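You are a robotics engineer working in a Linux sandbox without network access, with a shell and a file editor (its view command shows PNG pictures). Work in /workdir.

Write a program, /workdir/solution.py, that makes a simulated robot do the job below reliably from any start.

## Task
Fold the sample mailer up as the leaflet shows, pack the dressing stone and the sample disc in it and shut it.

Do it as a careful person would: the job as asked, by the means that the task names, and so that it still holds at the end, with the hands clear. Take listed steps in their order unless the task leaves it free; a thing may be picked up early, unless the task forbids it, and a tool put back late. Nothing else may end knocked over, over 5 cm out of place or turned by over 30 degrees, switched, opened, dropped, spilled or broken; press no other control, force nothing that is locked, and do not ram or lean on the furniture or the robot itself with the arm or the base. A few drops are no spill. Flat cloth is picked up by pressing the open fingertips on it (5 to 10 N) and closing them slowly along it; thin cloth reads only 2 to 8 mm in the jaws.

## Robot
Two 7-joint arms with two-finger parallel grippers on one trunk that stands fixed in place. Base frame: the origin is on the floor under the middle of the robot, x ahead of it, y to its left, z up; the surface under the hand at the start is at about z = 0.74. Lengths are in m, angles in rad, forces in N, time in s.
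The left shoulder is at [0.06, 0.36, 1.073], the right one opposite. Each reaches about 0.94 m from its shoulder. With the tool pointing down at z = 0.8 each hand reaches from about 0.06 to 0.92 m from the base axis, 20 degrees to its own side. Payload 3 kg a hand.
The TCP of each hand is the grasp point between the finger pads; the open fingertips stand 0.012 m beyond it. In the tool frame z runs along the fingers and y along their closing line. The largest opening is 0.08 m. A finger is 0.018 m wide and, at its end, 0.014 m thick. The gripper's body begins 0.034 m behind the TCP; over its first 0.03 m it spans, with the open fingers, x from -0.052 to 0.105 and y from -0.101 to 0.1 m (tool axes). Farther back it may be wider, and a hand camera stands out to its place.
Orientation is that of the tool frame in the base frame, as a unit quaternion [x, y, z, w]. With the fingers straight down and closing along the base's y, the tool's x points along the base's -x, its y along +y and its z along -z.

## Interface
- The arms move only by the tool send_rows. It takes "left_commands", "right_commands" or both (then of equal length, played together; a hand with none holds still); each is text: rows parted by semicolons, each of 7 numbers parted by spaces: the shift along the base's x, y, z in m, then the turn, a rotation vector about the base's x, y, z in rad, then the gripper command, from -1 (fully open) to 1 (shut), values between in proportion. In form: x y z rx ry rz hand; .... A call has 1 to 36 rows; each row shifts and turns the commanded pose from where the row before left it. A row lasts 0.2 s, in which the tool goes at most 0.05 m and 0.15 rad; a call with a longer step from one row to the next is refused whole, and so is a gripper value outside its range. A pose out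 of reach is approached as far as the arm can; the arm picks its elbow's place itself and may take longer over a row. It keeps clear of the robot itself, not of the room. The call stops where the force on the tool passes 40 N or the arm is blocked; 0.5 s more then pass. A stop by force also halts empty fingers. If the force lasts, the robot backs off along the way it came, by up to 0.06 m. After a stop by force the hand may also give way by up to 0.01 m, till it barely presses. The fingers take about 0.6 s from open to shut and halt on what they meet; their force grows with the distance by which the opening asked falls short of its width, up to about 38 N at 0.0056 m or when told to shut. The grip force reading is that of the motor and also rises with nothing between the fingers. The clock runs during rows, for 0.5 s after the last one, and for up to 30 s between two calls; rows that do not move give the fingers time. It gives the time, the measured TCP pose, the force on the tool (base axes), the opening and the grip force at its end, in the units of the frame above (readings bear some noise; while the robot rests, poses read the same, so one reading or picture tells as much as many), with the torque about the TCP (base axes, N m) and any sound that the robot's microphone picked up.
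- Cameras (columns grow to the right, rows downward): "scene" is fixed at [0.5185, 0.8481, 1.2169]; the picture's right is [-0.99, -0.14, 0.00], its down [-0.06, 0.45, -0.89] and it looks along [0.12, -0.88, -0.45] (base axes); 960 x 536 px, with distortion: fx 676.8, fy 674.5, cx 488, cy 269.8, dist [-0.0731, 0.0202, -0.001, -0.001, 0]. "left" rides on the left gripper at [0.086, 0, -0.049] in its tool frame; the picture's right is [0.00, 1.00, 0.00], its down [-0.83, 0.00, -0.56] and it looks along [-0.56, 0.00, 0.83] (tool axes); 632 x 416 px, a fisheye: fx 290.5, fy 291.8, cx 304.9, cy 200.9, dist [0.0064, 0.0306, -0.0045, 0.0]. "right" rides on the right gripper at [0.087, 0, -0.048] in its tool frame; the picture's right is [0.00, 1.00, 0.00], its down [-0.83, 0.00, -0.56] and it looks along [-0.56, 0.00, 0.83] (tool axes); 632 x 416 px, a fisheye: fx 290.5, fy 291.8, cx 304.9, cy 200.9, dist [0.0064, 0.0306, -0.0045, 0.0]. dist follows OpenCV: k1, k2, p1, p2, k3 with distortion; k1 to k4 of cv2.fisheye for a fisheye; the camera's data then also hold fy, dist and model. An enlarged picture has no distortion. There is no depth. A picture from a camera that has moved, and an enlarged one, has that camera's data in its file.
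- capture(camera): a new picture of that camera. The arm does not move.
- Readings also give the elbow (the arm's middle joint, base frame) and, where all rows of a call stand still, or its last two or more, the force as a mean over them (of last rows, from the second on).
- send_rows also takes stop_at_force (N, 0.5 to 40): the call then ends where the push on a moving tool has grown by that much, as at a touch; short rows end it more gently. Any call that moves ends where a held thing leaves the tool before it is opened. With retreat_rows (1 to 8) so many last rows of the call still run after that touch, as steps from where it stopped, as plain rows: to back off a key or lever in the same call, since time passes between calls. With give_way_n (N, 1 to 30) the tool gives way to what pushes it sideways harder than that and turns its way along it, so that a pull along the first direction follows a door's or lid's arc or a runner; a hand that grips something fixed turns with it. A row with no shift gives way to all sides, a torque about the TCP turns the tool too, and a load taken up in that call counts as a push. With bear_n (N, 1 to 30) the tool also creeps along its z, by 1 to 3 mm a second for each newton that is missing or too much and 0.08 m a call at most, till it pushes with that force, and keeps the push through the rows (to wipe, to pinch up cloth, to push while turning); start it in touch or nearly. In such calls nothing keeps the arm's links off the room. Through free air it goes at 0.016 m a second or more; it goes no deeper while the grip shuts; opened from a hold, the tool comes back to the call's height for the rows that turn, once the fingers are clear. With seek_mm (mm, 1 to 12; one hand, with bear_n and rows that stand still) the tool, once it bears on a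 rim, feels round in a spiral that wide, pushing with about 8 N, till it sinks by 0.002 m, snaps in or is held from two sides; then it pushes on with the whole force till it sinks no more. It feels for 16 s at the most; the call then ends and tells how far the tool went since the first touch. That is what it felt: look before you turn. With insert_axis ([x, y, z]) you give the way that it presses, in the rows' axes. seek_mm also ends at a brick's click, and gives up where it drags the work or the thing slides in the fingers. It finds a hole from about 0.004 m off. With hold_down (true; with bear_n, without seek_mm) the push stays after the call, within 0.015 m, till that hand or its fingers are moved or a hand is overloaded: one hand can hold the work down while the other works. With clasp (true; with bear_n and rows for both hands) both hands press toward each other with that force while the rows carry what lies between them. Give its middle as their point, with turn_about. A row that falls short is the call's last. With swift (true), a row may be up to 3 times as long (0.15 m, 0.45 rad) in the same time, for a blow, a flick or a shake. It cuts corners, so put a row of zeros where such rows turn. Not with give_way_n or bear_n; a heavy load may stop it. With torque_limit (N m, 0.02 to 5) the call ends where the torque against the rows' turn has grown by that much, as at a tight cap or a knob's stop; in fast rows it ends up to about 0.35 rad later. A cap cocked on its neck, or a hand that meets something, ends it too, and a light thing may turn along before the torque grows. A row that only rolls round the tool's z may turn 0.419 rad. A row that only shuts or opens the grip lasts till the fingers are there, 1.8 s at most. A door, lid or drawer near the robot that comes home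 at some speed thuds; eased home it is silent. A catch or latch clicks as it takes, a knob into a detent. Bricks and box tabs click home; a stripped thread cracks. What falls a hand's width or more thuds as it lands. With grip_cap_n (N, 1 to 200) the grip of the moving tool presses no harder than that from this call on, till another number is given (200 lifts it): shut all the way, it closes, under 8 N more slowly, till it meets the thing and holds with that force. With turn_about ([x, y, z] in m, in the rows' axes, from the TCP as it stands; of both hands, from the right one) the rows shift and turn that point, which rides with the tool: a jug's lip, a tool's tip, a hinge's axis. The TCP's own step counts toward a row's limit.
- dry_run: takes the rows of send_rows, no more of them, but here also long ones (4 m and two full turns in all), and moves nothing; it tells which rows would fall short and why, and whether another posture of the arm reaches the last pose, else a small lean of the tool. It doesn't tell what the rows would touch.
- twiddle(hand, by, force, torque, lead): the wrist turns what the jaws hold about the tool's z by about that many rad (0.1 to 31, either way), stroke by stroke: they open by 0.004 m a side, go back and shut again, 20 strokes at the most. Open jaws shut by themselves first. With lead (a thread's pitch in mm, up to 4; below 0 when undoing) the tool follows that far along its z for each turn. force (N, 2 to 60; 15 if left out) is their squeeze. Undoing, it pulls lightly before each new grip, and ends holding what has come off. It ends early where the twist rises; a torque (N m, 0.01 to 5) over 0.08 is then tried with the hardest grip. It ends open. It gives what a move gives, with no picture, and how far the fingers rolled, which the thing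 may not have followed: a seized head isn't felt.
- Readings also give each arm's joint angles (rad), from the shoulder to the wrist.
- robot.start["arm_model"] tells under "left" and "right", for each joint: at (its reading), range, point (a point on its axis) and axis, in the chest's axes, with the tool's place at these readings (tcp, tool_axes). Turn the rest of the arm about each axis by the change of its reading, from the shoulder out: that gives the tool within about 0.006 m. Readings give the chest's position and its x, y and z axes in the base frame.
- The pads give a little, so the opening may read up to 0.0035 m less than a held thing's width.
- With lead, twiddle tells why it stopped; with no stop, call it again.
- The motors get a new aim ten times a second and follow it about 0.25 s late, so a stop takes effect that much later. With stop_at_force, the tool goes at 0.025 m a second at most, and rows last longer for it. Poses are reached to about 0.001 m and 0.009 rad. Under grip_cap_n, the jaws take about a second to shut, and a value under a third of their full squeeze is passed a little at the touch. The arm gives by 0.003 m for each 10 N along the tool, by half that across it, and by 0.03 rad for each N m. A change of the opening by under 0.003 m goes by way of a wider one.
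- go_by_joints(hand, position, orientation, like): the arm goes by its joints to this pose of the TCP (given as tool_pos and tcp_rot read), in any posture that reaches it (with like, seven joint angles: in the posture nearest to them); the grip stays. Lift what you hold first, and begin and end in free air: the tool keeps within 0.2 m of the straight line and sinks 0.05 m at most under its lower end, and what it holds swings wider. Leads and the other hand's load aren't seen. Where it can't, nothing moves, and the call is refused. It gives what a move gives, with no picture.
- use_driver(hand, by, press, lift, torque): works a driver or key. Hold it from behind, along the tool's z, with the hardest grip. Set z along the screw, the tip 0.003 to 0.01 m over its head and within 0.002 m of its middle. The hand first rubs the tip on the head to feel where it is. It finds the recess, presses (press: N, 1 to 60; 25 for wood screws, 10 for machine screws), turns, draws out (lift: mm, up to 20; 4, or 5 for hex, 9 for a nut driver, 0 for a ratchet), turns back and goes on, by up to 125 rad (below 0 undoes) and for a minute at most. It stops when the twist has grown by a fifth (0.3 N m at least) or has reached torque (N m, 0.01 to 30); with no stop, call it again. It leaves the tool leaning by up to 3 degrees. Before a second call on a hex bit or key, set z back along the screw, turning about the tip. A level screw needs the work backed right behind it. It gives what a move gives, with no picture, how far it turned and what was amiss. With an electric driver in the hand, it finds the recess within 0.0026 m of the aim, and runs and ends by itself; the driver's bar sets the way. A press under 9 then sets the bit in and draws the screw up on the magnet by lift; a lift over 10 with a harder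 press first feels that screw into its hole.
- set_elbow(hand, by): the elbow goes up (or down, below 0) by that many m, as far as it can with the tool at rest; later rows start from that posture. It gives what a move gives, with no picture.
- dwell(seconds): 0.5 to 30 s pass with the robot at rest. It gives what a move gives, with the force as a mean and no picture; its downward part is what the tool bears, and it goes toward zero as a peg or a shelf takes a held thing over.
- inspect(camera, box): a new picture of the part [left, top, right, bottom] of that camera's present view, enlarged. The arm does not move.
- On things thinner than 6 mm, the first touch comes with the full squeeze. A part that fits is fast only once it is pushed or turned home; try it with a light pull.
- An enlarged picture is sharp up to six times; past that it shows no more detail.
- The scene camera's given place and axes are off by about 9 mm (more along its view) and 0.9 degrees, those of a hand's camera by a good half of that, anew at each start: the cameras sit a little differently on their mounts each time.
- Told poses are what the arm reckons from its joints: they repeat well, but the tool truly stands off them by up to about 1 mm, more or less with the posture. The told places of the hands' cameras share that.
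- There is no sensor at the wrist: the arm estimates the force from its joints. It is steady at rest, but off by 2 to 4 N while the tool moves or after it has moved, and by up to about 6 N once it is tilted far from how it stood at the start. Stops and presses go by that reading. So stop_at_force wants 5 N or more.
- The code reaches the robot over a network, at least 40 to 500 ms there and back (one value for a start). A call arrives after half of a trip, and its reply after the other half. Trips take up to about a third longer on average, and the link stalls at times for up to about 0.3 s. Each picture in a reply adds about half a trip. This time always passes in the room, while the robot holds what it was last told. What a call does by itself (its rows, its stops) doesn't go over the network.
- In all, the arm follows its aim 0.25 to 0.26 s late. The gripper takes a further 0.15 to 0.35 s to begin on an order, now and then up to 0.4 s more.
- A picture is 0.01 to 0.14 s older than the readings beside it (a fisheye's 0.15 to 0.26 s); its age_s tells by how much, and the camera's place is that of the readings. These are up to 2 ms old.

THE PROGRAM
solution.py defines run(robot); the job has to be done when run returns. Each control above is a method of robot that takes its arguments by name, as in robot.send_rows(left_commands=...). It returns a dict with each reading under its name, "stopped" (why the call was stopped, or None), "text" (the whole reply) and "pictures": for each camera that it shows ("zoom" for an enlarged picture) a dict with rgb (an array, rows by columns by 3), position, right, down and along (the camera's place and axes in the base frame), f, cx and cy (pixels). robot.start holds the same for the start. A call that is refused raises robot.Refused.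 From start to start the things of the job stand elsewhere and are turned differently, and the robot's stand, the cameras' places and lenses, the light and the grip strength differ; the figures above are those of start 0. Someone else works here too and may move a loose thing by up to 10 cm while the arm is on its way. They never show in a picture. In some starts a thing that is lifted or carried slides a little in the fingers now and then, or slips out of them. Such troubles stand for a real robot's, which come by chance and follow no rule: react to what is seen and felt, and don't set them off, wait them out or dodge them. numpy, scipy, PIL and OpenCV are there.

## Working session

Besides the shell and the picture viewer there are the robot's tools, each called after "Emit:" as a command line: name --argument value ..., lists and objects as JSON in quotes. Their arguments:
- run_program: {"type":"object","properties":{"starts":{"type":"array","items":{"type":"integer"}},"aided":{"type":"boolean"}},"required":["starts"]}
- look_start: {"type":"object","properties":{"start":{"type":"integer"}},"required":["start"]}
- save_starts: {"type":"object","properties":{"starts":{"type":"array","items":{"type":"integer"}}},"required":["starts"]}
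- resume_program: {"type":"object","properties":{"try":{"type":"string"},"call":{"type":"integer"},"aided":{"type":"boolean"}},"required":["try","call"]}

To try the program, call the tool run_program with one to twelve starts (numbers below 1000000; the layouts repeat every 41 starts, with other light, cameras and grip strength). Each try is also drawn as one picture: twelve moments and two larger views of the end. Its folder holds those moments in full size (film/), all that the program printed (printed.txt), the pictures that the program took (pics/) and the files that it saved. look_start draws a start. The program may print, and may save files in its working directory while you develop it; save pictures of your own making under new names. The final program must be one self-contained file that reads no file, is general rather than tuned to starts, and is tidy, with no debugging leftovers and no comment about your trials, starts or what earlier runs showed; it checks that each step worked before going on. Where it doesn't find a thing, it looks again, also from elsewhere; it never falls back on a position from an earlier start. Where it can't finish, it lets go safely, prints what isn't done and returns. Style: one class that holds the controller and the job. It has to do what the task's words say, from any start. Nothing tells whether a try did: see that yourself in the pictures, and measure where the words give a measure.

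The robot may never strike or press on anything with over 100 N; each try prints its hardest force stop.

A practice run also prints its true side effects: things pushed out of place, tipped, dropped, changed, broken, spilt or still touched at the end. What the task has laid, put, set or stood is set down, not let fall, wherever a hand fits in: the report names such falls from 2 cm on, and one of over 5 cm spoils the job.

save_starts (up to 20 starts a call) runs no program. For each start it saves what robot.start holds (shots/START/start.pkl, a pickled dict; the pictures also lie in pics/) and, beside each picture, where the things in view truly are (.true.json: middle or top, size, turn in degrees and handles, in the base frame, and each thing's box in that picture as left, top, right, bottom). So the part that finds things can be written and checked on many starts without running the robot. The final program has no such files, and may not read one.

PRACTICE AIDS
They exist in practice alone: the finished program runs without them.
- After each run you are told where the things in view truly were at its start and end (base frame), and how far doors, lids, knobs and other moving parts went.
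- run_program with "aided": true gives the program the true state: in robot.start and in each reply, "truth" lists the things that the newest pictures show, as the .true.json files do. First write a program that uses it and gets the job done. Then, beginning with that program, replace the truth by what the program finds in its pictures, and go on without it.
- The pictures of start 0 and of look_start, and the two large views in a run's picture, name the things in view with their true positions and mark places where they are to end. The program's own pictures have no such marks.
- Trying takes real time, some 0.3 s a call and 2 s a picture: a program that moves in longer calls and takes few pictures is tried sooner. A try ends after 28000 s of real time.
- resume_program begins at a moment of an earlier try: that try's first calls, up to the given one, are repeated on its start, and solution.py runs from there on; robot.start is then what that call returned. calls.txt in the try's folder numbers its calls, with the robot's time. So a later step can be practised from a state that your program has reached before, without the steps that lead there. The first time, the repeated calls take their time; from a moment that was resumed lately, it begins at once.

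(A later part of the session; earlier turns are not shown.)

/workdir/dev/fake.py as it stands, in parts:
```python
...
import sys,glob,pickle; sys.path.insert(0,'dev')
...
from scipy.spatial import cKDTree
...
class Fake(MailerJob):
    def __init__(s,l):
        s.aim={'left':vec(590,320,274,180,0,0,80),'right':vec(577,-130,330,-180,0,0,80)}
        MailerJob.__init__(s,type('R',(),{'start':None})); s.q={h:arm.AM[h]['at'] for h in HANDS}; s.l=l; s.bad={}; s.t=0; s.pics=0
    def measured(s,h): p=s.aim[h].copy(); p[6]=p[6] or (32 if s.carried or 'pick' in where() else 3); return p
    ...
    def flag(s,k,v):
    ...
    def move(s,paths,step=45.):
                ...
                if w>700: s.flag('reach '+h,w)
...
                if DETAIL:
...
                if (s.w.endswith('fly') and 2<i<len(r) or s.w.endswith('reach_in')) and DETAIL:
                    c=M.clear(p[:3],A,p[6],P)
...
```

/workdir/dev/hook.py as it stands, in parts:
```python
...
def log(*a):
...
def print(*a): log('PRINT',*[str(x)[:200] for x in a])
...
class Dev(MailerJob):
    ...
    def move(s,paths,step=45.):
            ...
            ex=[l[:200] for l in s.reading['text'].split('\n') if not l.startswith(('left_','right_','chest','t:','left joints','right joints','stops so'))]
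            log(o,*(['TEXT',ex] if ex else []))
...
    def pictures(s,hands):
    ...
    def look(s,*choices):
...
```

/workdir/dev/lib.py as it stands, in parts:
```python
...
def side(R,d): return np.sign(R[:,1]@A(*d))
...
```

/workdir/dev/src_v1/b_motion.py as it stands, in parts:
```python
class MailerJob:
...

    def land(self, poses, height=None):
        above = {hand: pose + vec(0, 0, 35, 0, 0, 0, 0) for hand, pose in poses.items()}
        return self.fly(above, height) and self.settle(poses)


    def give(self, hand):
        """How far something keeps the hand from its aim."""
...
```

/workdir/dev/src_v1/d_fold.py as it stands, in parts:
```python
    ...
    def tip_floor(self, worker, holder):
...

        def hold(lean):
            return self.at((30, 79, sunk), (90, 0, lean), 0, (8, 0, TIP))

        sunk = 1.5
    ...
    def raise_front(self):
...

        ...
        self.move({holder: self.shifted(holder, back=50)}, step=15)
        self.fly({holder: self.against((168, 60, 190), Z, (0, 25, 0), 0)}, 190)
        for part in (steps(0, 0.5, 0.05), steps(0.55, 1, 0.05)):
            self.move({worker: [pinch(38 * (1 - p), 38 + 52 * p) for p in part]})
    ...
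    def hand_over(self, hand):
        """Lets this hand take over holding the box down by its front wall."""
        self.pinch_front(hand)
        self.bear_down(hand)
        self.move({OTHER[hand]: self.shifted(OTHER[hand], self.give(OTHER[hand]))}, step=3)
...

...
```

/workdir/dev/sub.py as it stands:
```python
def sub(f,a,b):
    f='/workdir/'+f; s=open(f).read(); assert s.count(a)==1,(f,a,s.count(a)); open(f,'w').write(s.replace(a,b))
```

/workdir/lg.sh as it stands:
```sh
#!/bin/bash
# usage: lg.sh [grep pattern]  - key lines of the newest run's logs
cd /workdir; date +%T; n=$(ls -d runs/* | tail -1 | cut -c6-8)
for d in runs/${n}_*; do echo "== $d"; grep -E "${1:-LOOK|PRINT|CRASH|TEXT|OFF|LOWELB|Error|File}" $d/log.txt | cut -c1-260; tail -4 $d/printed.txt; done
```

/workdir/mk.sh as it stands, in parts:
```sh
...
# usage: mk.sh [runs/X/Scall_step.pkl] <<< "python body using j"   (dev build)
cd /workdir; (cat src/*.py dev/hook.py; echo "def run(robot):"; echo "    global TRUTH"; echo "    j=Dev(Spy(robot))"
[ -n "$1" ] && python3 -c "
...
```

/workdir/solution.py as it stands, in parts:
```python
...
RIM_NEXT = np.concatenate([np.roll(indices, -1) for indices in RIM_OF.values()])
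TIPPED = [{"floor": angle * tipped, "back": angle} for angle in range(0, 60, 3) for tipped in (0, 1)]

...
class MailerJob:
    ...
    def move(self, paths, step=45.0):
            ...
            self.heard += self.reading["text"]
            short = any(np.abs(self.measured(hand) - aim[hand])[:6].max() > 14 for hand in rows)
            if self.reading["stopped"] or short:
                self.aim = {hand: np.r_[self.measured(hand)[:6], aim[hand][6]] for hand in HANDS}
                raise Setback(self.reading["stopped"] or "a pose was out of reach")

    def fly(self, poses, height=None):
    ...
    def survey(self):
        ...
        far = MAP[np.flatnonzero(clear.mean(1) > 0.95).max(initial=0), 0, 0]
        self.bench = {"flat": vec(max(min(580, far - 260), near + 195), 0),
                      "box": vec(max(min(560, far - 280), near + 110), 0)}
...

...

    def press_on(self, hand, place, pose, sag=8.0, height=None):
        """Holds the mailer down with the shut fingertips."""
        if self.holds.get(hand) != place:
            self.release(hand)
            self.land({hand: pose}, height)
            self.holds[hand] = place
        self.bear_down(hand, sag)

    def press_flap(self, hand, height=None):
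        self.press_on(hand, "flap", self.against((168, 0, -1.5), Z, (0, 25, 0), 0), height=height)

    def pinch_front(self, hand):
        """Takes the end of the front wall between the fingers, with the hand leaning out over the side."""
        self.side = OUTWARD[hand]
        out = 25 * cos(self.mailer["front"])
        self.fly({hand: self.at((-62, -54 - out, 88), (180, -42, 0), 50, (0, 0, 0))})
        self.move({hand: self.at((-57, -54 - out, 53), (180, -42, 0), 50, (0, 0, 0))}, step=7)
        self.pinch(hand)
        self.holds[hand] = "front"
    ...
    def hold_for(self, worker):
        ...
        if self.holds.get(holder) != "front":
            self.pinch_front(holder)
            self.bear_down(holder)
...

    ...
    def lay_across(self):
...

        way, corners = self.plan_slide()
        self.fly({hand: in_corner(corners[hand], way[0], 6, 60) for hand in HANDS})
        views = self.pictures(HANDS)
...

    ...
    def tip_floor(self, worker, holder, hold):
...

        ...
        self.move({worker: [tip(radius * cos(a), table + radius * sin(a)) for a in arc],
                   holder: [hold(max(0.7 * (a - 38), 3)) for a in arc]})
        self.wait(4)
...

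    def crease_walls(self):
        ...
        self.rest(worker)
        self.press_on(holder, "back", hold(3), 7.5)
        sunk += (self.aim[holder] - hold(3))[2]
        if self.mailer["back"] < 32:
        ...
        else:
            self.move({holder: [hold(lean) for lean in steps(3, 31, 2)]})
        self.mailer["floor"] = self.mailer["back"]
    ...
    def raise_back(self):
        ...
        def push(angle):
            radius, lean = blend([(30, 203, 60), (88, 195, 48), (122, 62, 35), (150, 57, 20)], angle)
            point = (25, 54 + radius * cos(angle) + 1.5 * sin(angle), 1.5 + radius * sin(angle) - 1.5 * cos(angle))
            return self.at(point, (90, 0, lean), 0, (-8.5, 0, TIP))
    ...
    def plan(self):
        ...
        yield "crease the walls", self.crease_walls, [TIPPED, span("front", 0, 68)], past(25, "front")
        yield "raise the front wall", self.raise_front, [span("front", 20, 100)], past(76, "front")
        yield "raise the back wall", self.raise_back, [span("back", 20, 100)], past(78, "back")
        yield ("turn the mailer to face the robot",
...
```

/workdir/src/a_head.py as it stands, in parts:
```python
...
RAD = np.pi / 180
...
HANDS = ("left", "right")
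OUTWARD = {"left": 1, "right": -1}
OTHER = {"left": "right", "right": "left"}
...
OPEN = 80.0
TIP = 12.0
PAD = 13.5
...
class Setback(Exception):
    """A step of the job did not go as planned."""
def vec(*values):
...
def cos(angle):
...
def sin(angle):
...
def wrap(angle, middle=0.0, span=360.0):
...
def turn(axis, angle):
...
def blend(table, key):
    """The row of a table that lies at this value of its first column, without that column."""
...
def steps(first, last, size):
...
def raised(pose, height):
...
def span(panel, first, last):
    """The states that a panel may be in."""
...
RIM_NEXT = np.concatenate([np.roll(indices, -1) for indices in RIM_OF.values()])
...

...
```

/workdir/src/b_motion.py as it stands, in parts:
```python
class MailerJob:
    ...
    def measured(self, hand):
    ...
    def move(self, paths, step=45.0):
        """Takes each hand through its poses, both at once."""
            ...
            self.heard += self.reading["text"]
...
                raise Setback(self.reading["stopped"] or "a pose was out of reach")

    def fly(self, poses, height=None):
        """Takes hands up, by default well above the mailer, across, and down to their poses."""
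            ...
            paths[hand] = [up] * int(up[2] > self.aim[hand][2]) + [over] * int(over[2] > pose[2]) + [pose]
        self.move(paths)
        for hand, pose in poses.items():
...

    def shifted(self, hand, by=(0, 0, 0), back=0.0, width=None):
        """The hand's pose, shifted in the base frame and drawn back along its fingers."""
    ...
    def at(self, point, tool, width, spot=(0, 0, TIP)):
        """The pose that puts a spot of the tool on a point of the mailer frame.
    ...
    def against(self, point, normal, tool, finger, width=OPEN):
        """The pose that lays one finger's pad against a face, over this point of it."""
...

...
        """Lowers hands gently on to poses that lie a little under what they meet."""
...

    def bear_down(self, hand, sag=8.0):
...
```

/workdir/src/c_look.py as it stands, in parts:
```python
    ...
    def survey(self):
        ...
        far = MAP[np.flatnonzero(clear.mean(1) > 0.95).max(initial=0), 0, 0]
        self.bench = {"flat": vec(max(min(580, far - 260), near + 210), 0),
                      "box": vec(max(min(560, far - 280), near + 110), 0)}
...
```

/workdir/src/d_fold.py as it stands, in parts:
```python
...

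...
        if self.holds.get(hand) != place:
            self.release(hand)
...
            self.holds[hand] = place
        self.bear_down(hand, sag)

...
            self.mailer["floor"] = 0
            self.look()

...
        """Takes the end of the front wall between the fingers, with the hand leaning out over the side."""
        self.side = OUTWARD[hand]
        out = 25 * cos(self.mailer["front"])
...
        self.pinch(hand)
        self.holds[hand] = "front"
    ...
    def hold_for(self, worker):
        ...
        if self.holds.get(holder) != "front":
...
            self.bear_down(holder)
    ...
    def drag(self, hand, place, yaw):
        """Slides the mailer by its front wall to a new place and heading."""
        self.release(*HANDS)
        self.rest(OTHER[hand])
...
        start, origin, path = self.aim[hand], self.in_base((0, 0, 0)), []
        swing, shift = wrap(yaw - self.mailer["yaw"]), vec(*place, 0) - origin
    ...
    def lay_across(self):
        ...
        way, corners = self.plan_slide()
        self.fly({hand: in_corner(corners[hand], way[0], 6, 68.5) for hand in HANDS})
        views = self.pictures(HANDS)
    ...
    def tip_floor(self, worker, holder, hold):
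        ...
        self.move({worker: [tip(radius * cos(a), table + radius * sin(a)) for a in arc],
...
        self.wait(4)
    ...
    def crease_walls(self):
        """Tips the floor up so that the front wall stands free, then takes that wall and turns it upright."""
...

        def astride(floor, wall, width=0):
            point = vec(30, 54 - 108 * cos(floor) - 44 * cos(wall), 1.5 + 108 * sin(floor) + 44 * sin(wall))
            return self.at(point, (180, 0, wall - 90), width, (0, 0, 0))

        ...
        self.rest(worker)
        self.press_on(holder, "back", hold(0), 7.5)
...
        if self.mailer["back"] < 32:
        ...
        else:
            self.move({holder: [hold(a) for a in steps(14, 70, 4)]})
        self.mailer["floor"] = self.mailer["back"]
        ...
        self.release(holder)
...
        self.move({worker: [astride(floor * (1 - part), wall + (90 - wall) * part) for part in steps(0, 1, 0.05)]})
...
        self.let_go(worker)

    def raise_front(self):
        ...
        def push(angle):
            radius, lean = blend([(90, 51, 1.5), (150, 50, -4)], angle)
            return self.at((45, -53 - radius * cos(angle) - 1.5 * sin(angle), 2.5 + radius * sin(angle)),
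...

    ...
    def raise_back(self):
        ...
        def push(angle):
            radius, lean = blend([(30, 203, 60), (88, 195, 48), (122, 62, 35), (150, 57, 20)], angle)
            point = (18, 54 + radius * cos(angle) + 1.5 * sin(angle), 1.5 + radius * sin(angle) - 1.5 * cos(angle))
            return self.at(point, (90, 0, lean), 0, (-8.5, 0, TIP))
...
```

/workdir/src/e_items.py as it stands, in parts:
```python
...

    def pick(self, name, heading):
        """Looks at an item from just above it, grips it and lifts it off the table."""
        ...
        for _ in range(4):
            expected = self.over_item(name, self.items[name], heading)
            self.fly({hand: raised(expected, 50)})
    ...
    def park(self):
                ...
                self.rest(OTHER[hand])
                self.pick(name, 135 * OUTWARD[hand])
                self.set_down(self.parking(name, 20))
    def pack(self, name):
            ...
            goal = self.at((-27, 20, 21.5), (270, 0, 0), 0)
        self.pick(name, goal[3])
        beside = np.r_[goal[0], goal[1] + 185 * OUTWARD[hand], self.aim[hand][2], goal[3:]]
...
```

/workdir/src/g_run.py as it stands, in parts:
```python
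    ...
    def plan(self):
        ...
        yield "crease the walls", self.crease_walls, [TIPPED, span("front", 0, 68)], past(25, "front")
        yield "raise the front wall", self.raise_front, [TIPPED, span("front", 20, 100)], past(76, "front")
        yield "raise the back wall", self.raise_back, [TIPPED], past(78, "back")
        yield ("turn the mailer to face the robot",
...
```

```bash
cd /workdir && python3 - <<'E'
import sys; sys.path.insert(0,'dev')
from sub import sub
sub('src/b_motion.py','''            short = any(np.abs(self.measured(hand) - aim[hand])[:6].max() > 14 for hand in rows)
            if self.reading["stopped"] or short:
                self.aim = {hand: np.r_[self.measured(hand)[:6], aim[hand][6]] for hand in HANDS}
                raise Setback(self.reading["stopped"] or "a pose was out of reach")
''','''            halted = [hand for hand in HANDS
                      if self.reading["stopped"] or hand + " hand out of reach" in self.reading["text"]]
            short = max((np.abs(self.measured(hand) - aim[hand])[:6].max() for hand in halted), default=0)
            for hand in halted:
                aim[hand] = np.r_[self.measured(hand)[:6], aim[hand][6]]
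            if self.reading["stopped"] or short > 6:
                raise Setback(self.reading["stopped"] or "a pose was out of reach")
''')
sub('src/b_motion.py','''        self.move(paths)

    def shifted''','''        self.move(paths)
        for hand, pose in poses.items():
            if np.abs(self.measured(hand) - self.aim[hand])[:6].max() > 3:
                self.aim[hand] = self.measured(hand)
                self.move({hand: pose}, step=8)

    def shifted''')
sub('src/b_motion.py','''    def land(self, poses, height=None):
        """Lowers hands gently on to poses that lie a little under what they meet."""
        self.fly({hand: raised(pose, 35) for hand, pose in poses.items()}, height)
        heights = (22, 14, 9, 6.5, 5, 3.7, 2.4, 1.2, 0)
        self.move({hand: [raised(pose, h) for h in heights] for hand, pose in poses.items()})
''','''    def land(self, poses, height=None, slant=(0, 0, 0)):
        """Lowers hands gently on to poses that lie a little under what they meet."""
        way = [np.r_[h * Z + max(h - 6.5, 0) * vec(*slant), 0, 0, 0, 0]
               for h in (70, 58, 46, 34, 23, 14, 9, 6.5, 5, 3.7, 2.4, 1.2, 0)]
        self.fly({hand: pose + way[0] for hand, pose in poses.items()}, height)
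        self.move({hand: pose + way[1:] for hand, pose in poses.items()})
''')
sub('src/d_fold.py','''    def press_on(self, hand, place, pose, sag=8.0, height=None):
        """Holds the mailer down with the shut fingertips."""
        if self.holds.get(hand) != place:
            self.release(hand)
            self.land({hand: pose}, height)
''','''    def press_on(self, hand, place, pose, sag, slant=(0, 0, 0)):
        """Holds the mailer down with the fingertips."""
        if self.holds.get(hand) != place:
            self.release(hand)
            self.land({hand: pose}, slant=slant)
''')
sub('src/d_fold.py','''    def press_flap(self, hand, height=None):
        self.press_on(hand, "flap", self.against((168, 0, -1.5), Z, (0, 25, 0), 0), height=height)

    def pinch_front(self, hand):
        """Takes the end of the front wall between the fingers, with the hand leaning out over the side."""
        self.side = OUTWARD[hand]
        out = 25 * cos(self.mailer["front"])
        self.fly({hand: self.at((-62, -54 - out, 88), (180, -42, 0), 50, (0, 0, 0))})
        self.move({hand: self.at((-57, -54 - out, 53), (180, -42, 0), 50, (0, 0, 0))}, step=7)
''','''    def press_flap(self, hand):
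        """Holds the near side flap down. Coming at a slant from the lid's side, it also levels a tipped floor."""
        lean = np.interp(self.mailer["x"], (480, 600), (5, 15))
        self.press_on(hand, "flap", self.against((190, 0, -1.5), Z, (0, lean, 0), 0), 9,
                      turn(Z, self.mailer["yaw"]) @ (0, 0.8, 0))
        if self.mailer["floor"] > 5:
            self.mailer["floor"] = 0
            self.look()

    def pinch_front(self, hand, lean):
        """Takes the end of the front wall between the fingers, with the hand leaning out over the side."""
        self.side = OUTWARD[hand]
        out = 25 * cos(self.mailer["front"])
        self.fly({hand: self.at((-62, -54 - out, 88), (180, -lean, 0), 50, (0, 0, 0))})
        self.move({hand: self.at((-57, -54 - out, 53), (180, -lean, 0), 50, (0, 0, 0))}, step=7)
''')
sub('src/d_fold.py','self.pinch_front(holder)','self.pinch_front(holder, 42)')
sub('src/d_fold.py','self.pinch_front(hand)\n','self.pinch_front(hand, 0)\n')
sub('src/d_fold.py','way[0], 6, 60) for','way[0], 6, 68.5) for')
sub('src/d_fold.py','holder: [hold(max(0.7 * (a - 38), 3)) for a in arc]})','holder: [hold(a) for a in arc]})')
sub('src/d_fold.py','''        def hold(lean):
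            return self.at((30, 79, sunk), (90, 0, lean), 0, (8, 0, TIP))
''','''        def hold(floor):
            lean, relief = blend([(14, 3, 0), (30, 9, 0.5), (50, 18, 3.5), (82, 34, 5)], floor)
            return self.at((30, 79, sunk + relief), (90, 0, lean), 0, (8, 0, TIP))
''')
sub('src/d_fold.py','''hold(3), 7.5)
        sunk += (self.aim[holder] - hold(3))[2]''','''hold(0), 7.5)
        sunk += (self.aim[holder] - hold(0))[2]''')
sub('src/d_fold.py','[hold(lean) for lean in steps(3, 31, 2)]','[hold(a) for a in steps(14, 70, 4)]')
sub('src/d_fold.py','''        self.fly({holder: self.against((168, 60, 190), Z, (0, 25, 0), 0)}, 190)
''','''        self.rest(holder)
''')
sub('src/d_fold.py','''        self.mailer["floor"] = 0
        self.press_flap(holder, 60)
''','''        self.move({worker: [astride(0, a) for a in steps(90, 66, 6)]})
''')
sub('src/d_fold.py','''            return self.at((45, -53 - radius * cos(angle) - 1.5 * sin(angle), 2.5 + radius * sin(angle)),
                           (180, 0, lean), OPEN, (0, OPEN / 2 + PAD, TIP))''','''            return self.at((45, -53 - radius * cos(angle) - 1.5 * sin(angle), 2.5 + radius * sin(angle)),
                           (180, -15, lean), OPEN, (5, OPEN / 2 + PAD, TIP))''')
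sub('src/d_fold.py','point = (25, 54 + radius','point = (18, 54 + radius')
sub('src/c_look.py','near + 195','near + 210')
sub('src/g_run.py','self.raise_front, [span("front", 20, 100)]','self.raise_front, [TIPPED, span("front", 20, 100)]')
sub('src/g_run.py','self.raise_back, [span("back", 20, 100)]','self.raise_back, [TIPPED]')
sub('src/a_head.py','TIPPED = [{"floor": angle * tipped, "back": angle} for angle in range(0, 60, 3) for tipped in (0, 1)]',
 'TIPPED = [{"floor": tilt, "back": angle} for angle in range(0, 100, 3) for tilt in (0, angle) if tilt < 55]')
sub('dev/fake.py','''                ang=np.arctan2(np.cross(rad,A[:,0])@up,rad@A[:,0])/RAD; e=abs(wrap(ang-90*OUTWARD[h]))
                if e>150: s.flag('yaw '+h,e)
''','''                if DETAIL:
                    q=s.q[h]=arm.ik(h,p[:3],A,s.q[h])[0]; lo,hi=arm.AM[h]['range'].T; o=np.maximum(q-hi,lo-q)/RAD
                    if o.max()>-8: s.flag('joint%d '%(o.argmax()+1)+h,o.max())
                    if q[5]<0.08: s.flag('singular '+h,-q[5]/RAD)
                    if p[2]>280 and o.max()>0: s.q[h]=arm.AM[h]['at']
''')
sub('dev/fake.py','import model as M','import model as M, arm')
sub('dev/fake.py',"s.l=l; s.bad={}","s.q={h:arm.AM[h]['at'] for h in HANDS}; s.l=l; s.bad={}")
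sub('dev/fake.py',"near + 195","near + 210")
sub('dev/fake.py',"if w<300: s.flag('near '+h,-w)","if w<215: s.flag('near '+h,-w)")
sub('dev/hook.py',"            log(o,*(['TEXT',ex] if ex else []))","""            log(o,*(['TEXT',ex] if ex else []))
            with open('joints.txt','a') as f:
                for h in paths: builtins.print(f"#{R.n} {w} {h[0]}",np.round(s.aim[h]).astype(int),np.round(s.reading[h+'_joint angles'],1),file=f)""")
E
for k in 15 17 16; do python3 dev/fake.py $k | grep -v "^HIT fold_ears"; done
```

```text
time 731.1999999999998 pics 60
apart crease_walls.tip_floor 1 [(-28, 15)]
apart fold_ears.fold_ear 1 [(-28, 15)]
apart pack 1 [(-19, 15)]
apart pack.drop_off 1 [(-24, 15)]
apart pack.drop_off.grip 1 [(-19, 15)]
apart packed.view_from.fly 1 [(-31, 15)]
apart raise_back 1 [(-16, 15)]
apart raise_back.press_flap.press_on.land 1 [(-37, 15)]
apart raise_back.press_flap.press_on.land.fly 1 [(-4, 15)]
apart raise_front.press_flap.press_on.land 1 [(-39, 15)]
apart raise_front.press_flap.press_on.land.fly 1 [(-31, 15)]
apart roll_side 1 [(-36, 15)]
apart roll_side.grip 1 [(-36, 15)]
hit left fold_ears.fold_ear.fly 1 [(-1, 15)]
hit right fold_ears.fold_ear.fly 1 [(-1, 15)]
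joint7 right crease_walls 1 [(31, 15)]
joint7 right crease_walls.let_go 1 [(4, 15)]
joint7 right crease_walls.let_go.grip 1 [(7, 15)]
joint7 right crease_walls.pinch.grip 1 [(31, 15)]
joint7 right crease_walls.reach_in 1 [(31, 15)]
joint7 right crease_walls.reach_in.fly 1 [(28, 15)]
joint7 right pack.pick 1 [(-4, 15)]
joint7 right pack.pick.fly 1 [(-4, 15)]
joint7 right pack.pick.grip 1 [(-4, 15)]
singular left fold_wing 1 [(3, 15)]
singular left lay_across 1 [(-1, 15)]
singular left roll_side.raise_side 1 [(-2, 15)]
singular left roll_side.raise_side.feel 1 [(-2, 15)]
singular left roll_side.raise_side.reach_in 1 [(-1, 15)]
singular right fold_wing 1 [(3, 15)]
singular right roll_side.raise_side 1 [(-1, 15)]
singular right roll_side.raise_side.feel 1 [(-2, 15)]
singular right roll_side.raise_side.reach_in 1 [(-1, 15)]
time 710.7999999999997 pics 59
apart crease_walls.tip_floor 1 [(-28, 17)]
apart fold_ears.fold_ear 1 [(-28, 17)]
apart pack 1 [(-19, 17)]
apart pack.drop_off 1 [(-24, 17)]
apart pack.drop_off.grip 1 [(-19, 17)]
apart packed.view_from.fly 1 [(-31, 17)]
apart raise_back 1 [(-16, 17)]
apart raise_back.press_flap.press_on.land 1 [(-37, 17)]
apart raise_back.press_flap.press_on.land.fly 1 [(-4, 17)]
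apart raise_front.press_flap.press_on.land 1 [(-39, 17)]
apart raise_front.press_flap.press_on.land.fly 1 [(-31, 17)]
apart roll_side 1 [(-36, 17)]
apart roll_side.grip 1 [(-36, 17)]
hit left fold_ears.fold_ear.fly 1 [(-1, 17)]
hit right fold_ears.fold_ear.fly 1 [(-1, 17)]
joint4 left lay_across.fly 1 [(-6, 17)]
joint4 left lay_across.land 1 [(-7, 17)]
joint4 left lay_across.land.fly 1 [(-7, 17)]
joint7 right crease_walls 1 [(31, 17)]
joint7 right crease_walls.let_go 1 [(4, 17)]
joint7 right crease_walls.let_go.grip 1 [(7, 17)]
joint7 right crease_walls.pinch.grip 1 [(31, 17)]
joint7 right crease_walls.reach_in 1 [(31, 17)]
joint7 right crease_walls.reach_in.fly 1 [(28, 17)]
singular left fold_wing 1 [(2, 17)]
singular left lay_across 1 [(2, 17)]
singular left lay_across.land 1 [(3, 17)]
singular left roll_side.raise_side 1 [(-3, 17)]
singular left roll_side.raise_side.feel 1 [(-3, 17)]
singular left roll_side.raise_side.reach_in 1 [(-3, 17)]
singular right fold_wing 1 [(2, 17)]
singular right roll_side.raise_side 1 [(-3, 17)]
singular right roll_side.raise_side.feel 1 [(-3, 17)]
singular right roll_side.raise_side.reach_in 1 [(-3, 17)]
time 734.5999999999999 pics 60
apart crease_walls.tip_floor 1 [(-28, 16)]
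apart fold_ears.fold_ear 1 [(-28, 16)]
apart pack 1 [(-19, 16)]
apart pack.drop_off 1 [(-24, 16)]
apart pack.drop_off.grip 1 [(-19, 16)]
apart packed.view_from.fly 1 [(-31, 16)]
apart raise_back 1 [(-33, 16)]
apart raise_back.press_flap.press_on.land.fly 1 [(-11, 16)]
apart raise_front.press_flap.press_on.land.fly 1 [(-33, 16)]
apart roll_side 1 [(-36, 16)]
apart roll_side.grip 1 [(-36, 16)]
hit left fold_ears.fold_ear.fly 1 [(-1, 16)]
hit right fold_ears.fold_ear.fly 1 [(-1, 16)]
joint7 left crease_walls 1 [(19, 16)]
joint7 left crease_walls.pinch.grip 1 [(19, 16)]
joint7 left crease_walls.reach_in 1 [(19, 16)]
joint7 left crease_walls.reach_in.fly 1 [(17, 16)]
joint7 right pack 1 [(1, 16)]
joint7 right pack.pick 1 [(10, 16)]
joint7 right pack.pick.fly 1 [(10, 16)]
joint7 right pack.pick.grip 1 [(10, 16)]
```

```bash
cd /workdir && python3 - <<'E'
import sys; sys.path.insert(0,'dev')
from sub import sub
sub('src/d_fold.py','''            self.release(hand)
            self.land({hand: pose}, slant=slant)
''','''            self.release(*HANDS)
            self.rest(OTHER[hand])
            self.land({hand: pose}, slant=slant)
''')
sub('src/d_fold.py','''        self.release(*HANDS)
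        self.rest(worker)
        self.press_on(holder, "back"''','''        self.press_on(holder, "back"''')
sub('src/d_fold.py','(180, 0, wall - 90)','(0, 0, wall - 90)')
sub('src/e_items.py','def pick(self, name, heading):','def pick(self, name):')
sub('src/e_items.py','expected = self.over_item(name, self.items[name], heading)','expected = self.over_item(name, self.items[name], 125 * OUTWARD[hand])')
sub('src/e_items.py','self.pick(name, 135 * OUTWARD[hand])','self.pick(name)')
sub('src/e_items.py','self.pick(name, goal[3])','self.pick(name)')
E
for k in 17; do python3 dev/fake.py $k | grep -v "^HIT fold_ears" | grep -v "singular\|pack\|roll"; done
./mk.sh <<'E'
TRUTH=True; j.limit=2; j.run()
E
```

```text
time 716.5999999999998 pics 59
apart crease_walls.tip_floor 1 [(-28, 17)]
apart fold_ears.fold_ear 1 [(-28, 17)]
apart raise_back 1 [(-16, 17)]
hit left fold_ears.fold_ear.fly 1 [(-1, 17)]
hit right fold_ears.fold_ear.fly 1 [(-1, 17)]
joint4 left lay_across.fly 1 [(-6, 17)]
joint4 left lay_across.land 1 [(-7, 17)]
joint4 left lay_across.land.fly 1 [(-7, 17)]
```

Emit:
run_program --starts '[17,18]' --aided true

```text
start 17: the program ran to its end; ended at 818 s after 389 calls; force stops 1, the hardest at 40 N; side effects: none; picture: runs/055_start17/film.png
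truly, at the start (base frame, m): sample mailer middle [0.508, 0.0, 0.741], turned 60.0 degrees; dressing stone middle [0.475, -0.441, 0.748], turned 137.0 degrees; sample mailer inside top [0.505, 0.002, 0.743], turned 60.0 degrees; sample disc middle [0.493, 0.384, 0.748], turned -154.0 degrees; sample mailer right back ear middle [0.494, 0.14, 0.741], turned to 0.0 degrees (shut 90.0, open 0.0); sample mailer left front ear middle [0.522, -0.14, 0.741], turned to -0.0 degrees (shut 90.0, open 0.0); sample mailer right wall top middle [0.588, 0.136, 0.741], turned to 0.0 degrees (shut 90.0, open 0.0); sample mailer right outer wall middle [0.571, 0.107, 0.741], turned to -0.0 degrees (shut 90.0, open 0.0); sample mailer right inner wall middle [0.605, 0.164, 0.741], turned to 0.0 degrees (shut 90.0, open 0.0); sample mailer right lid wing middle [0.416, 0.175, 0.741], turned to 0.0 degrees (shut 90.0, open 0.0); sample mailer left inner wall middle [0.411, -0.165, 0.741], turned to 0.0 degrees (shut 90.0, open 0.0); sample mailer left wall top middle [0.428, -0.136, 0.741], turned to 0.0 degrees (shut 90.0, open 0.0); sample mailer left outer wall middle [0.445, -0.107, 0.741], turned to -0.0 degrees (shut 90.0, open 0.0); sample mailer back wall middle [0.435, 0.043, 0.741], turned to -0.0 degrees (shut 90.0, open 0.0); sample mailer right front ear middle [0.637, 0.056, 0.741], turned to -0.0 degrees (shut 90.0, open 0.0); sample mailer lid middle [0.364, 0.085, 0.741], turned to -0.0 degrees (shut 90.0, open 0.0)
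truly, at the end (base frame, m): sample mailer middle [0.394, 0.009, 0.741], turned -130.0 degrees; dressing stone middle [0.381, -0.011, 0.751], turned 89.0 degrees; sample mailer inside top [0.397, 0.007, 0.743], turned -130.0 degrees; sample disc middle [0.427, 0.018, 0.751], turned -139.0 degrees; sample mailer tuck flap middle [0.414, -0.008, 0.918], turned to 63.8 degrees (shut 90.0, open 0.0); sample mailer right lid wing middle [0.365, -0.072, 0.855], turned to 93.8 degrees (shut 90.0, open 0.0); sample mailer lid middle [0.434, -0.024, 0.855], turned to 0.9 degrees (shut 90.0, open 0.0); sample mailer left lid wing middle [0.468, 0.051, 0.855], turned to 97.6 degrees (shut 90.0, open 0.0); sample mailer right wall top middle [0.336, -0.06, 0.803], turned to 79.5 degrees (shut 90.0, open 0.0); sample mailer left inner wall middle [0.466, 0.095, 0.8], turned to 61.8 degrees (shut 90.0, open 0.0); sample mailer right inner wall middle [0.339, -0.057, 0.774], turned to 99.7 degrees (shut 90.0, open 0.0); sample mailer right outer wall middle [0.334, -0.063, 0.772], turned to 89.6 degrees (shut 90.0, open 0.0); sample mailer left front ear middle [0.428, 0.097, 0.771], turned to 92.6 degrees (shut 90.0, open 0.0); sample mailer front wall middle [0.352, 0.044, 0.772], turned to 89.4 degrees (shut 90.0, open 0.0); sample mailer left wall top middle [0.484, 0.116, 0.784], turned to 52.8 degrees (shut 90.0, open 0.0); sample mailer back wall middle [0.435, -0.025, 0.772], turned to 90.6 degrees (shut 90.0, open 0.0)
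truly, parts that move: sample mailer right back ear turns from 90 (shut) to 0 (open) degrees: 0 at the start, -32.9 to 157.3 on the way, 89.5 at the end; sample mailer left front ear turns from 90 (shut) to 0 (open) degrees: -0 at the start, -27.5 to 157.9 on the way, 92.6 at the end; sample mailer right wall top turns from 90 (shut) to 0 (open) degrees: 0 at the start, 0 to 97.8 on the way, 79.5 at the end; sample mailer right outer wall turns from 90 (shut) to 0 (open) degrees: -0 at the start, -0 to 90.5 on the way, 89.6 at the end; sample mailer right inner wall turns from 90 (shut) to 0 (open) degrees: 0 at the start, 0 to 103.7 on the way, 99.7 at the end; sample mailer right lid wing turns from 90 (shut) to 0 (open) degrees: 0 at the start, 0 to 160.6 on the way, 93.8 at the end; sample mailer left inner wall turns from 90 (shut) to 0 (open) degrees: 0 at the start, 0 to 110.7 on the way, 61.8 at the end; sample mailer left wall top turns from 90 (shut) to 0 (open) degrees: 0 at the start, -0.3 to 97.8 on the way, 52.8 at the end

start 18: the program ran to its end; ended at 363 s after 172 calls; force stops 0; side effects: sample box front is still touched; picture: runs/055_start18/film.png
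truly, at the start (base frame, m): sample mailer middle [0.575, -0.063, 0.741], turned -113.0 degrees; dressing stone middle [0.699, -0.306, 0.748], turned -46.0 degrees; sample mailer inside top [0.579, -0.064, 0.743], turned -113.0 degrees; sample disc middle [0.714, 0.152, 0.748], turned 100.0 degrees; sample mailer left inner wall middle [0.649, 0.114, 0.741], turned to 0.0 degrees (shut 90.0, open 0.0); sample mailer left wall top middle [0.636, 0.083, 0.741], turned to 0.0 degrees (shut 90.0, open 0.0); sample mailer left front ear middle [0.542, 0.074, 0.741], turned to -0.0 degrees (shut 90.0, open 0.0); sample mailer left outer wall middle [0.623, 0.052, 0.741], turned to -0.0 degrees (shut 90.0, open 0.0); sample mailer left back ear middle [0.696, 0.01, 0.741], turned to 0.0 degrees (shut 90.0, open 0.0); sample mailer front wall middle [0.498, -0.03, 0.741], turned to 0.0 degrees (shut 90.0, open 0.0); sample mailer right back ear middle [0.608, -0.2, 0.741], turned to 0.0 degrees (shut 90.0, open 0.0); sample mailer right inner wall middle [0.501, -0.239, 0.741], turned to 0.0 degrees (shut 90.0, open 0.0); sample mailer right lid wing middle [0.69, -0.224, 0.741], turned to 0.0 degrees (shut 90.0, open 0.0); sample mailer right wall top middle [0.514, -0.208, 0.741], turned to 0.0 degrees (shut 90.0, open 0.0); sample mailer left lid wing middle [0.77, -0.031, 0.741], turned to 0.0 degrees (shut 90.0, open 0.0); sample mailer right outer wall middle [0.527, -0.177, 0.741], turned to -0.0 degrees (shut 90.0, open 0.0)
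truly, at the end (base frame, m): sample mailer middle [0.562, 0.0, 0.742], turned -90.0 degrees; dressing stone middle [0.674, -0.46, 0.748], turned -46.0 degrees; sample mailer inside top [0.566, 0.0, 0.744], turned -90.0 degrees; sample disc middle [0.677, 0.459, 0.748], turned 100.0 degrees; sample mailer left front ear middle [0.503, 0.113, 0.771], turned to -10.5 degrees (shut 90.0, open 0.0); sample mailer front wall middle [0.508, 0.0, 0.772], turned to 90.2 degrees (shut 90.0, open 0.0); sample mailer left outer wall middle [0.561, 0.124, 0.743], turned to 0.8 degrees (shut 90.0, open 0.0); sample mailer left wall top middle [0.561, 0.158, 0.743], turned to 0.1 degrees (shut 90.0, open 0.0); sample mailer right front ear middle [0.532, -0.088, 0.771], turned to 95.1 degrees (shut 90.0, open 0.0); sample mailer back wall middle [0.642, 0.001, 0.759], turned to 31.5 degrees (shut 90.0, open 0.0); sample mailer left back ear middle [0.641, 0.114, 0.757], turned to -5.2 degrees (shut 90.0, open 0.0); sample mailer left inner wall middle [0.561, 0.191, 0.744], turned to -0.0 degrees (shut 90.0, open 0.0); sample mailer right outer wall middle [0.563, -0.124, 0.743], turned to 0.5 degrees (shut 90.0, open 0.0); sample mailer left lid wing middle [0.712, 0.105, 0.803], turned to 0.0 degrees (shut 90.0, open 0.0); sample mailer lid middle [0.712, 0.001, 0.803], turned to -0.7 degrees (shut 90.0, open 0.0); sample mailer right back ear middle [0.642, -0.113, 0.757], turned to -5.3 degrees (shut 90.0, open 0.0)
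truly, parts that move: sample mailer left inner wall turns from 90 (shut) to 0 (open) degrees: 0 at the start, 0 to 0 on the way, -0 at the end; sample mailer left wall top turns from 90 (shut) to 0 (open) degrees: 0 at the start, 0 to 0.1 on the way, 0.1 at the end; sample mailer left front ear turns from 90 (shut) to 0 (open) degrees: -0 at the start, -24.5 to 0.1 on the way, -10.5 at the end; sample mailer left outer wall turns from 90 (shut) to 0 (open) degrees: -0 at the start, -0 to 1.3 on the way, 0.8 at the end; sample mailer left back ear turns from 90 (shut) to 0 (open) degrees: 0 at the start, -31.4 to 0 on the way, -5.2 at the end; sample mailer front wall turns from 90 (shut) to 0 (open) degrees: 0 at the start, 0 to 146.9 on the way, 90.2 at the end; sample mailer right back ear turns from 90 (shut) to 0 (open) degrees: 0 at the start, -31.4 to 0.2 on the way, -5.3 at the end; sample mailer right inner wall turns from 90 (shut) to 0 (open) degrees: 0 at the start, 0 to 0.4 on the way, 0.3 at the end
```

```bash
cd /workdir && ./lg.sh 'LOOK|PRINT|TEXT|OFF|LOWELB|Error:'
```

```text
20:20:29
== runs/055_start17
LOOK1 survey #16 [507.7   0.   59.6] d=[-0.1 -0.5] -0.0
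LOOK3 01putitemsaside 0.003 #31 [507.8   0.4  59.7] d=[-0.5 -0.7] -0.1
LOOK5 02layblankacross 0.004 #44 [494.7   6.    3.2] d=[ 0.3 -0.9] -0.1 tuck=3/0
LOOK6 03creasewalls 0.007 #64 [496.6  10.7   3.6] d=[-0.9 -3.2] -0.2 front=-4/1
LOOK7 03creasewalls 0.005 #78 [495.7   8.1   3.3] d=[ 0.3 -0.4] 0.0 floor=0/0 front=45/44
LOOK8 04raisefrontwall 0.006 #93 [496.9   8.7   3.8] d=[ 0.4 -0.3] -0.1 front=88/88
LOOK9 05raisebackwall 0.007 #110 [498.6   9.3   3.8] d=[-1.1 -0.5] -0.2
LOOK10 06turnmailertofa 0.004 #122 [455.9   1.2 -89.3] d=[0.6 0.1] -0.1 front=84/88 back=86/86 tuck=-4/1
LOOK11 07foldrightearsi 0.005 #145 [456.7   2.2 -89.5] d=[ 1.  -0.1] 0.1 back=71/70
LOOK12 08foldleftearsin 0.004 #171 [456.6   1.1 -89.2] d=[0.1 0.2] -0.0
LOOK13 09standbackwallu 0.006 #182 [457.    0.2 -89. ] d=[-0.9 -0.1] -0.2 back=87/89
#199 act.roll_side.grip t=441 d=[-1.4  0.1] -0.2 |r e=[-0.9 -0.1  6.2] F=[ 0 -1 19] rw=2.9 OFF left [427.6  90.7  24.  180.8   0.    0.   26. ] [ 0.6 -0.2  8.2  0.3 -0.6  0.3] [-1.592, -0.595, 2.382, 2.426, 1.038, 0.461, -0.08]
LOOK14 10rollleftsideov 0.009 #206 [456.7   2.2 -88.6] d=[ 0.2 -0.2] -0.5 back=84/86 Lo=90/90 Lt=81/70 Li=98/106
#225 act.roll_side.grip t=494 Rt=77 Ri=104 Lt=53 Rfe=90 d=[1.6 3. ] -0.1 lw=2.9 rw=9.0 TEXT ['stopped in row 1 (left hand): the force on the tool passed its limit at 40 N (the readings are from after the stop); the commanded pose is now the measured one']
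PRINT Setback: stopped in row 1 (left hand): the force on the tool passed its limit at 40 N (the readings are from after the stop); the commanded pose is now the measured one
LOOK15 11rollrightsideo 0.006 #235 [458.9   1.8 -89.1] d=[1.7 0.3] 0.0 front=87/90 tuck=-4/0 Ro=88/90 Rt=47/77 Ri=98/102 Lo=90/51 Lt=70/53 Li=106/62
LOOK16 12laylidback 0.006 #254 [460.2  10.4 -89.4] d=[3.5 0.2] 0.4 Lo=51/43
LOOK18 13packstone 0.008 #271 [459.9   9.9 -89.3] d=[2.9 0.7] 0.3
LOOK20 14packdisc 0.006 #282 [459.9   7.7 -89. ] d=[0.7 0.5] -0.0
LOOK22 14packdisc 0.006 #297 [459.9   8.1 -89. ] d=[0.9 0.5] 0.0
LOOK24 15foldleftwingin 0.007 #322 [460.2   8.  -89.1] d=[0.7 1. ] 0.1 Lw=76/98
LOOK25 16foldrightwingi 0.011 #346 [463.   10.2 -88.6] d=[2.4 0.1] 0.3 Rw=76/94 Lo=40/36 Li=62/66
LOOK26 17raiselid 0.010 #353 [462.2   8.  -88.4] d=[0.4 0.3] -0.1 Lo=36/40 Lt=55/50 Li=66/60
LOOK27 17raiselid 0.010 #368 [ 431.2    2.8 -107.5] d=[0.3 0.4] -0.1 lid=0/-0 Li=60/72
LOOK28 17raiselid 0.009 #374 [ 430.8    2.6 -107.3] d=[0.1 1. ] -0.2 Li=72/62
#381 act.raise_lid t=807 Lfe=99 Li=80 Lt=44 lid=17 Lbe=100 d=[  4.6 -36. ] -21.2 |l e=[-0.4  0.1  5.1] F=[-3  0 16] |r e=[0. 0. 0.] F=[ 7  6 11] TEXT ['right hand out of reach, approached as far as the arm can: row 16 (row 16: joint 6 at its end (1 is at the s
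PRINT Setback: a pose was out of reach
LOOK29 17raiselid 0.008 #389 [ 393.7    9.5 -129.9] d=[-0.   0.5] -0.1 back=86/91 lid=8/1
SystemError: dev limit
== runs/055_start18
LOOK1 survey #16 [574.  -61.7 247.1] d=[0.4 1.3] 0.2
LOOK4 01putitemsaside 0.004 #42 [ 574.1  -61.7 -112.9] d=[0.5 1.1] 0.3 tuck=4/-0
LOOK6 02layblankacross 0.004 #56 [ 602.1   -5.7 -176.9] d=[-1.1  0.1] 0.2 tuck=4/0
LOOK7 03creasewalls 0.009 #76 [ 603.7   -9.9 -176.8] d=[-1.2 -2. ] 0.0 front=-2/1
LOOK8 03creasewalls 0.004 #90 [ 603.7   -7.7 -176.4] d=[-1.  1.] 0.1 floor=-0/0 front=44/43 back=37/38
LOOK9 04raisefrontwall 0.004 #105 [ 605.1   -9.9 -176.9] d=[-0.9  0.8] 0.2 front=88/87 tuck=3/0
LOOK10 05raisebackwall 0.005 #122 [ 606.   -10.1 -176.8] d=[-0.5  0.6] 0.2
LOOK11 06turnmailertofa 0.004 #134 [558.4   0.9 -90. ] d=[0.9 1.5] 0.1 front=82/87 tuck=-5/1
#141 act.fold_ears.fold_ear.fly t=290 Rfe=-20 OFF right [ 554.6 -123.1   60.7  -91.9   -2.9  -40.    80. ] [ 0.9 -1.  -7.6  0.4 -0.6  0.3] [-0.881, 1.157, 0.995, 2.262, -0.948, 0.237, -0.853]
#142 act.fold_ears.fold_ear t=293 Rbe=-1 Rfe=-11 back=12 d=[-0.8  3. ] 0.9 |l e=[0.4 1.4 7.7] F=[ 0  1 18] lw=2.9 OFF right [ 614.6 -123.    32.7  -91.9   -2.9  -40.    80. ] [ 1.1 -1.2 -7.1  0.4 -1.3  0.5] [-0.801, 1.285, 0.986, 2.044, -0.89, 0.323, -0.965]
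#143 act.fold_ears.fold_ear t=298 Lbe=-4 Rbe=-4 back=31 d=[-0.6  3. ] 0.7 tilt1 |l e=[0.4 1.5 7.7] F=[ 1  2 18] lw=2.9 OFF right [ 598.5  -23.8   68.8 -179.6   -7.9  -33.    80. ] [-0.1  0.1 -7.7  0.9  0.2  1.1] [-0.276, 0.862, 0.74, 2.1, -0.286, 0.073, 0.449]
#145 act.fold_ears.fold_ear t=306 d=[-0.5  3.2] 0.6 tilt1 |l e=[0.  1.6 7.7] F=[-1  1 18] lw=2.9 OFF right [ 559.8  -80.7   61.  -153.4   -6.1  -34.5   80. ] [ 0.6 -0.1 -7.1  0.6 -0.2  1.3] [-0.52, 0.878, 0.82, 2.269, -0.532, 0.044, 0.091]
#146 act.fold_ears.fold_ear t=307 d=[-0.5  3.2] 0.6 tilt1 |l e=[0.  1.6 7.7] F=[ 0  2 18] lw=2.9 OFF right [ 555.3 -106.2  117.8 -153.4   -6.1  -34.5   80. ] [-0.4 -0.5 -7.7  0.2 -0.3  1.3] [-0.74, 0.784, 1.009, 2.367, -0.501, 0.143, 0.072]
#147 act.fold_ears.fold_ear.reach_in.fly t=309 OFF right [ 466.1 -121.6  107.3 -184.9   -7.9  -40.    80. ] [ 0.6 -0.1 -7.9  0.8  0.4  0.8] [-0.874, 0.757, 1.07, 2.676, -0.295, -0.119, 0.368]
LOOK12 07foldrightearsi 0.008 #159 [560.5  -3.  -89.7] d=[-3.4  1.3] 0.1 back=35/32 lid=-3/-1 Rbe=93/-6
LOOK13 07foldrightearsi 0.004 #172 [560.7  -0.  -89.9] d=[-0.1  1.2] 0.3 tuck=13/1 Rbe=93/-5
SystemError: dev limit
```

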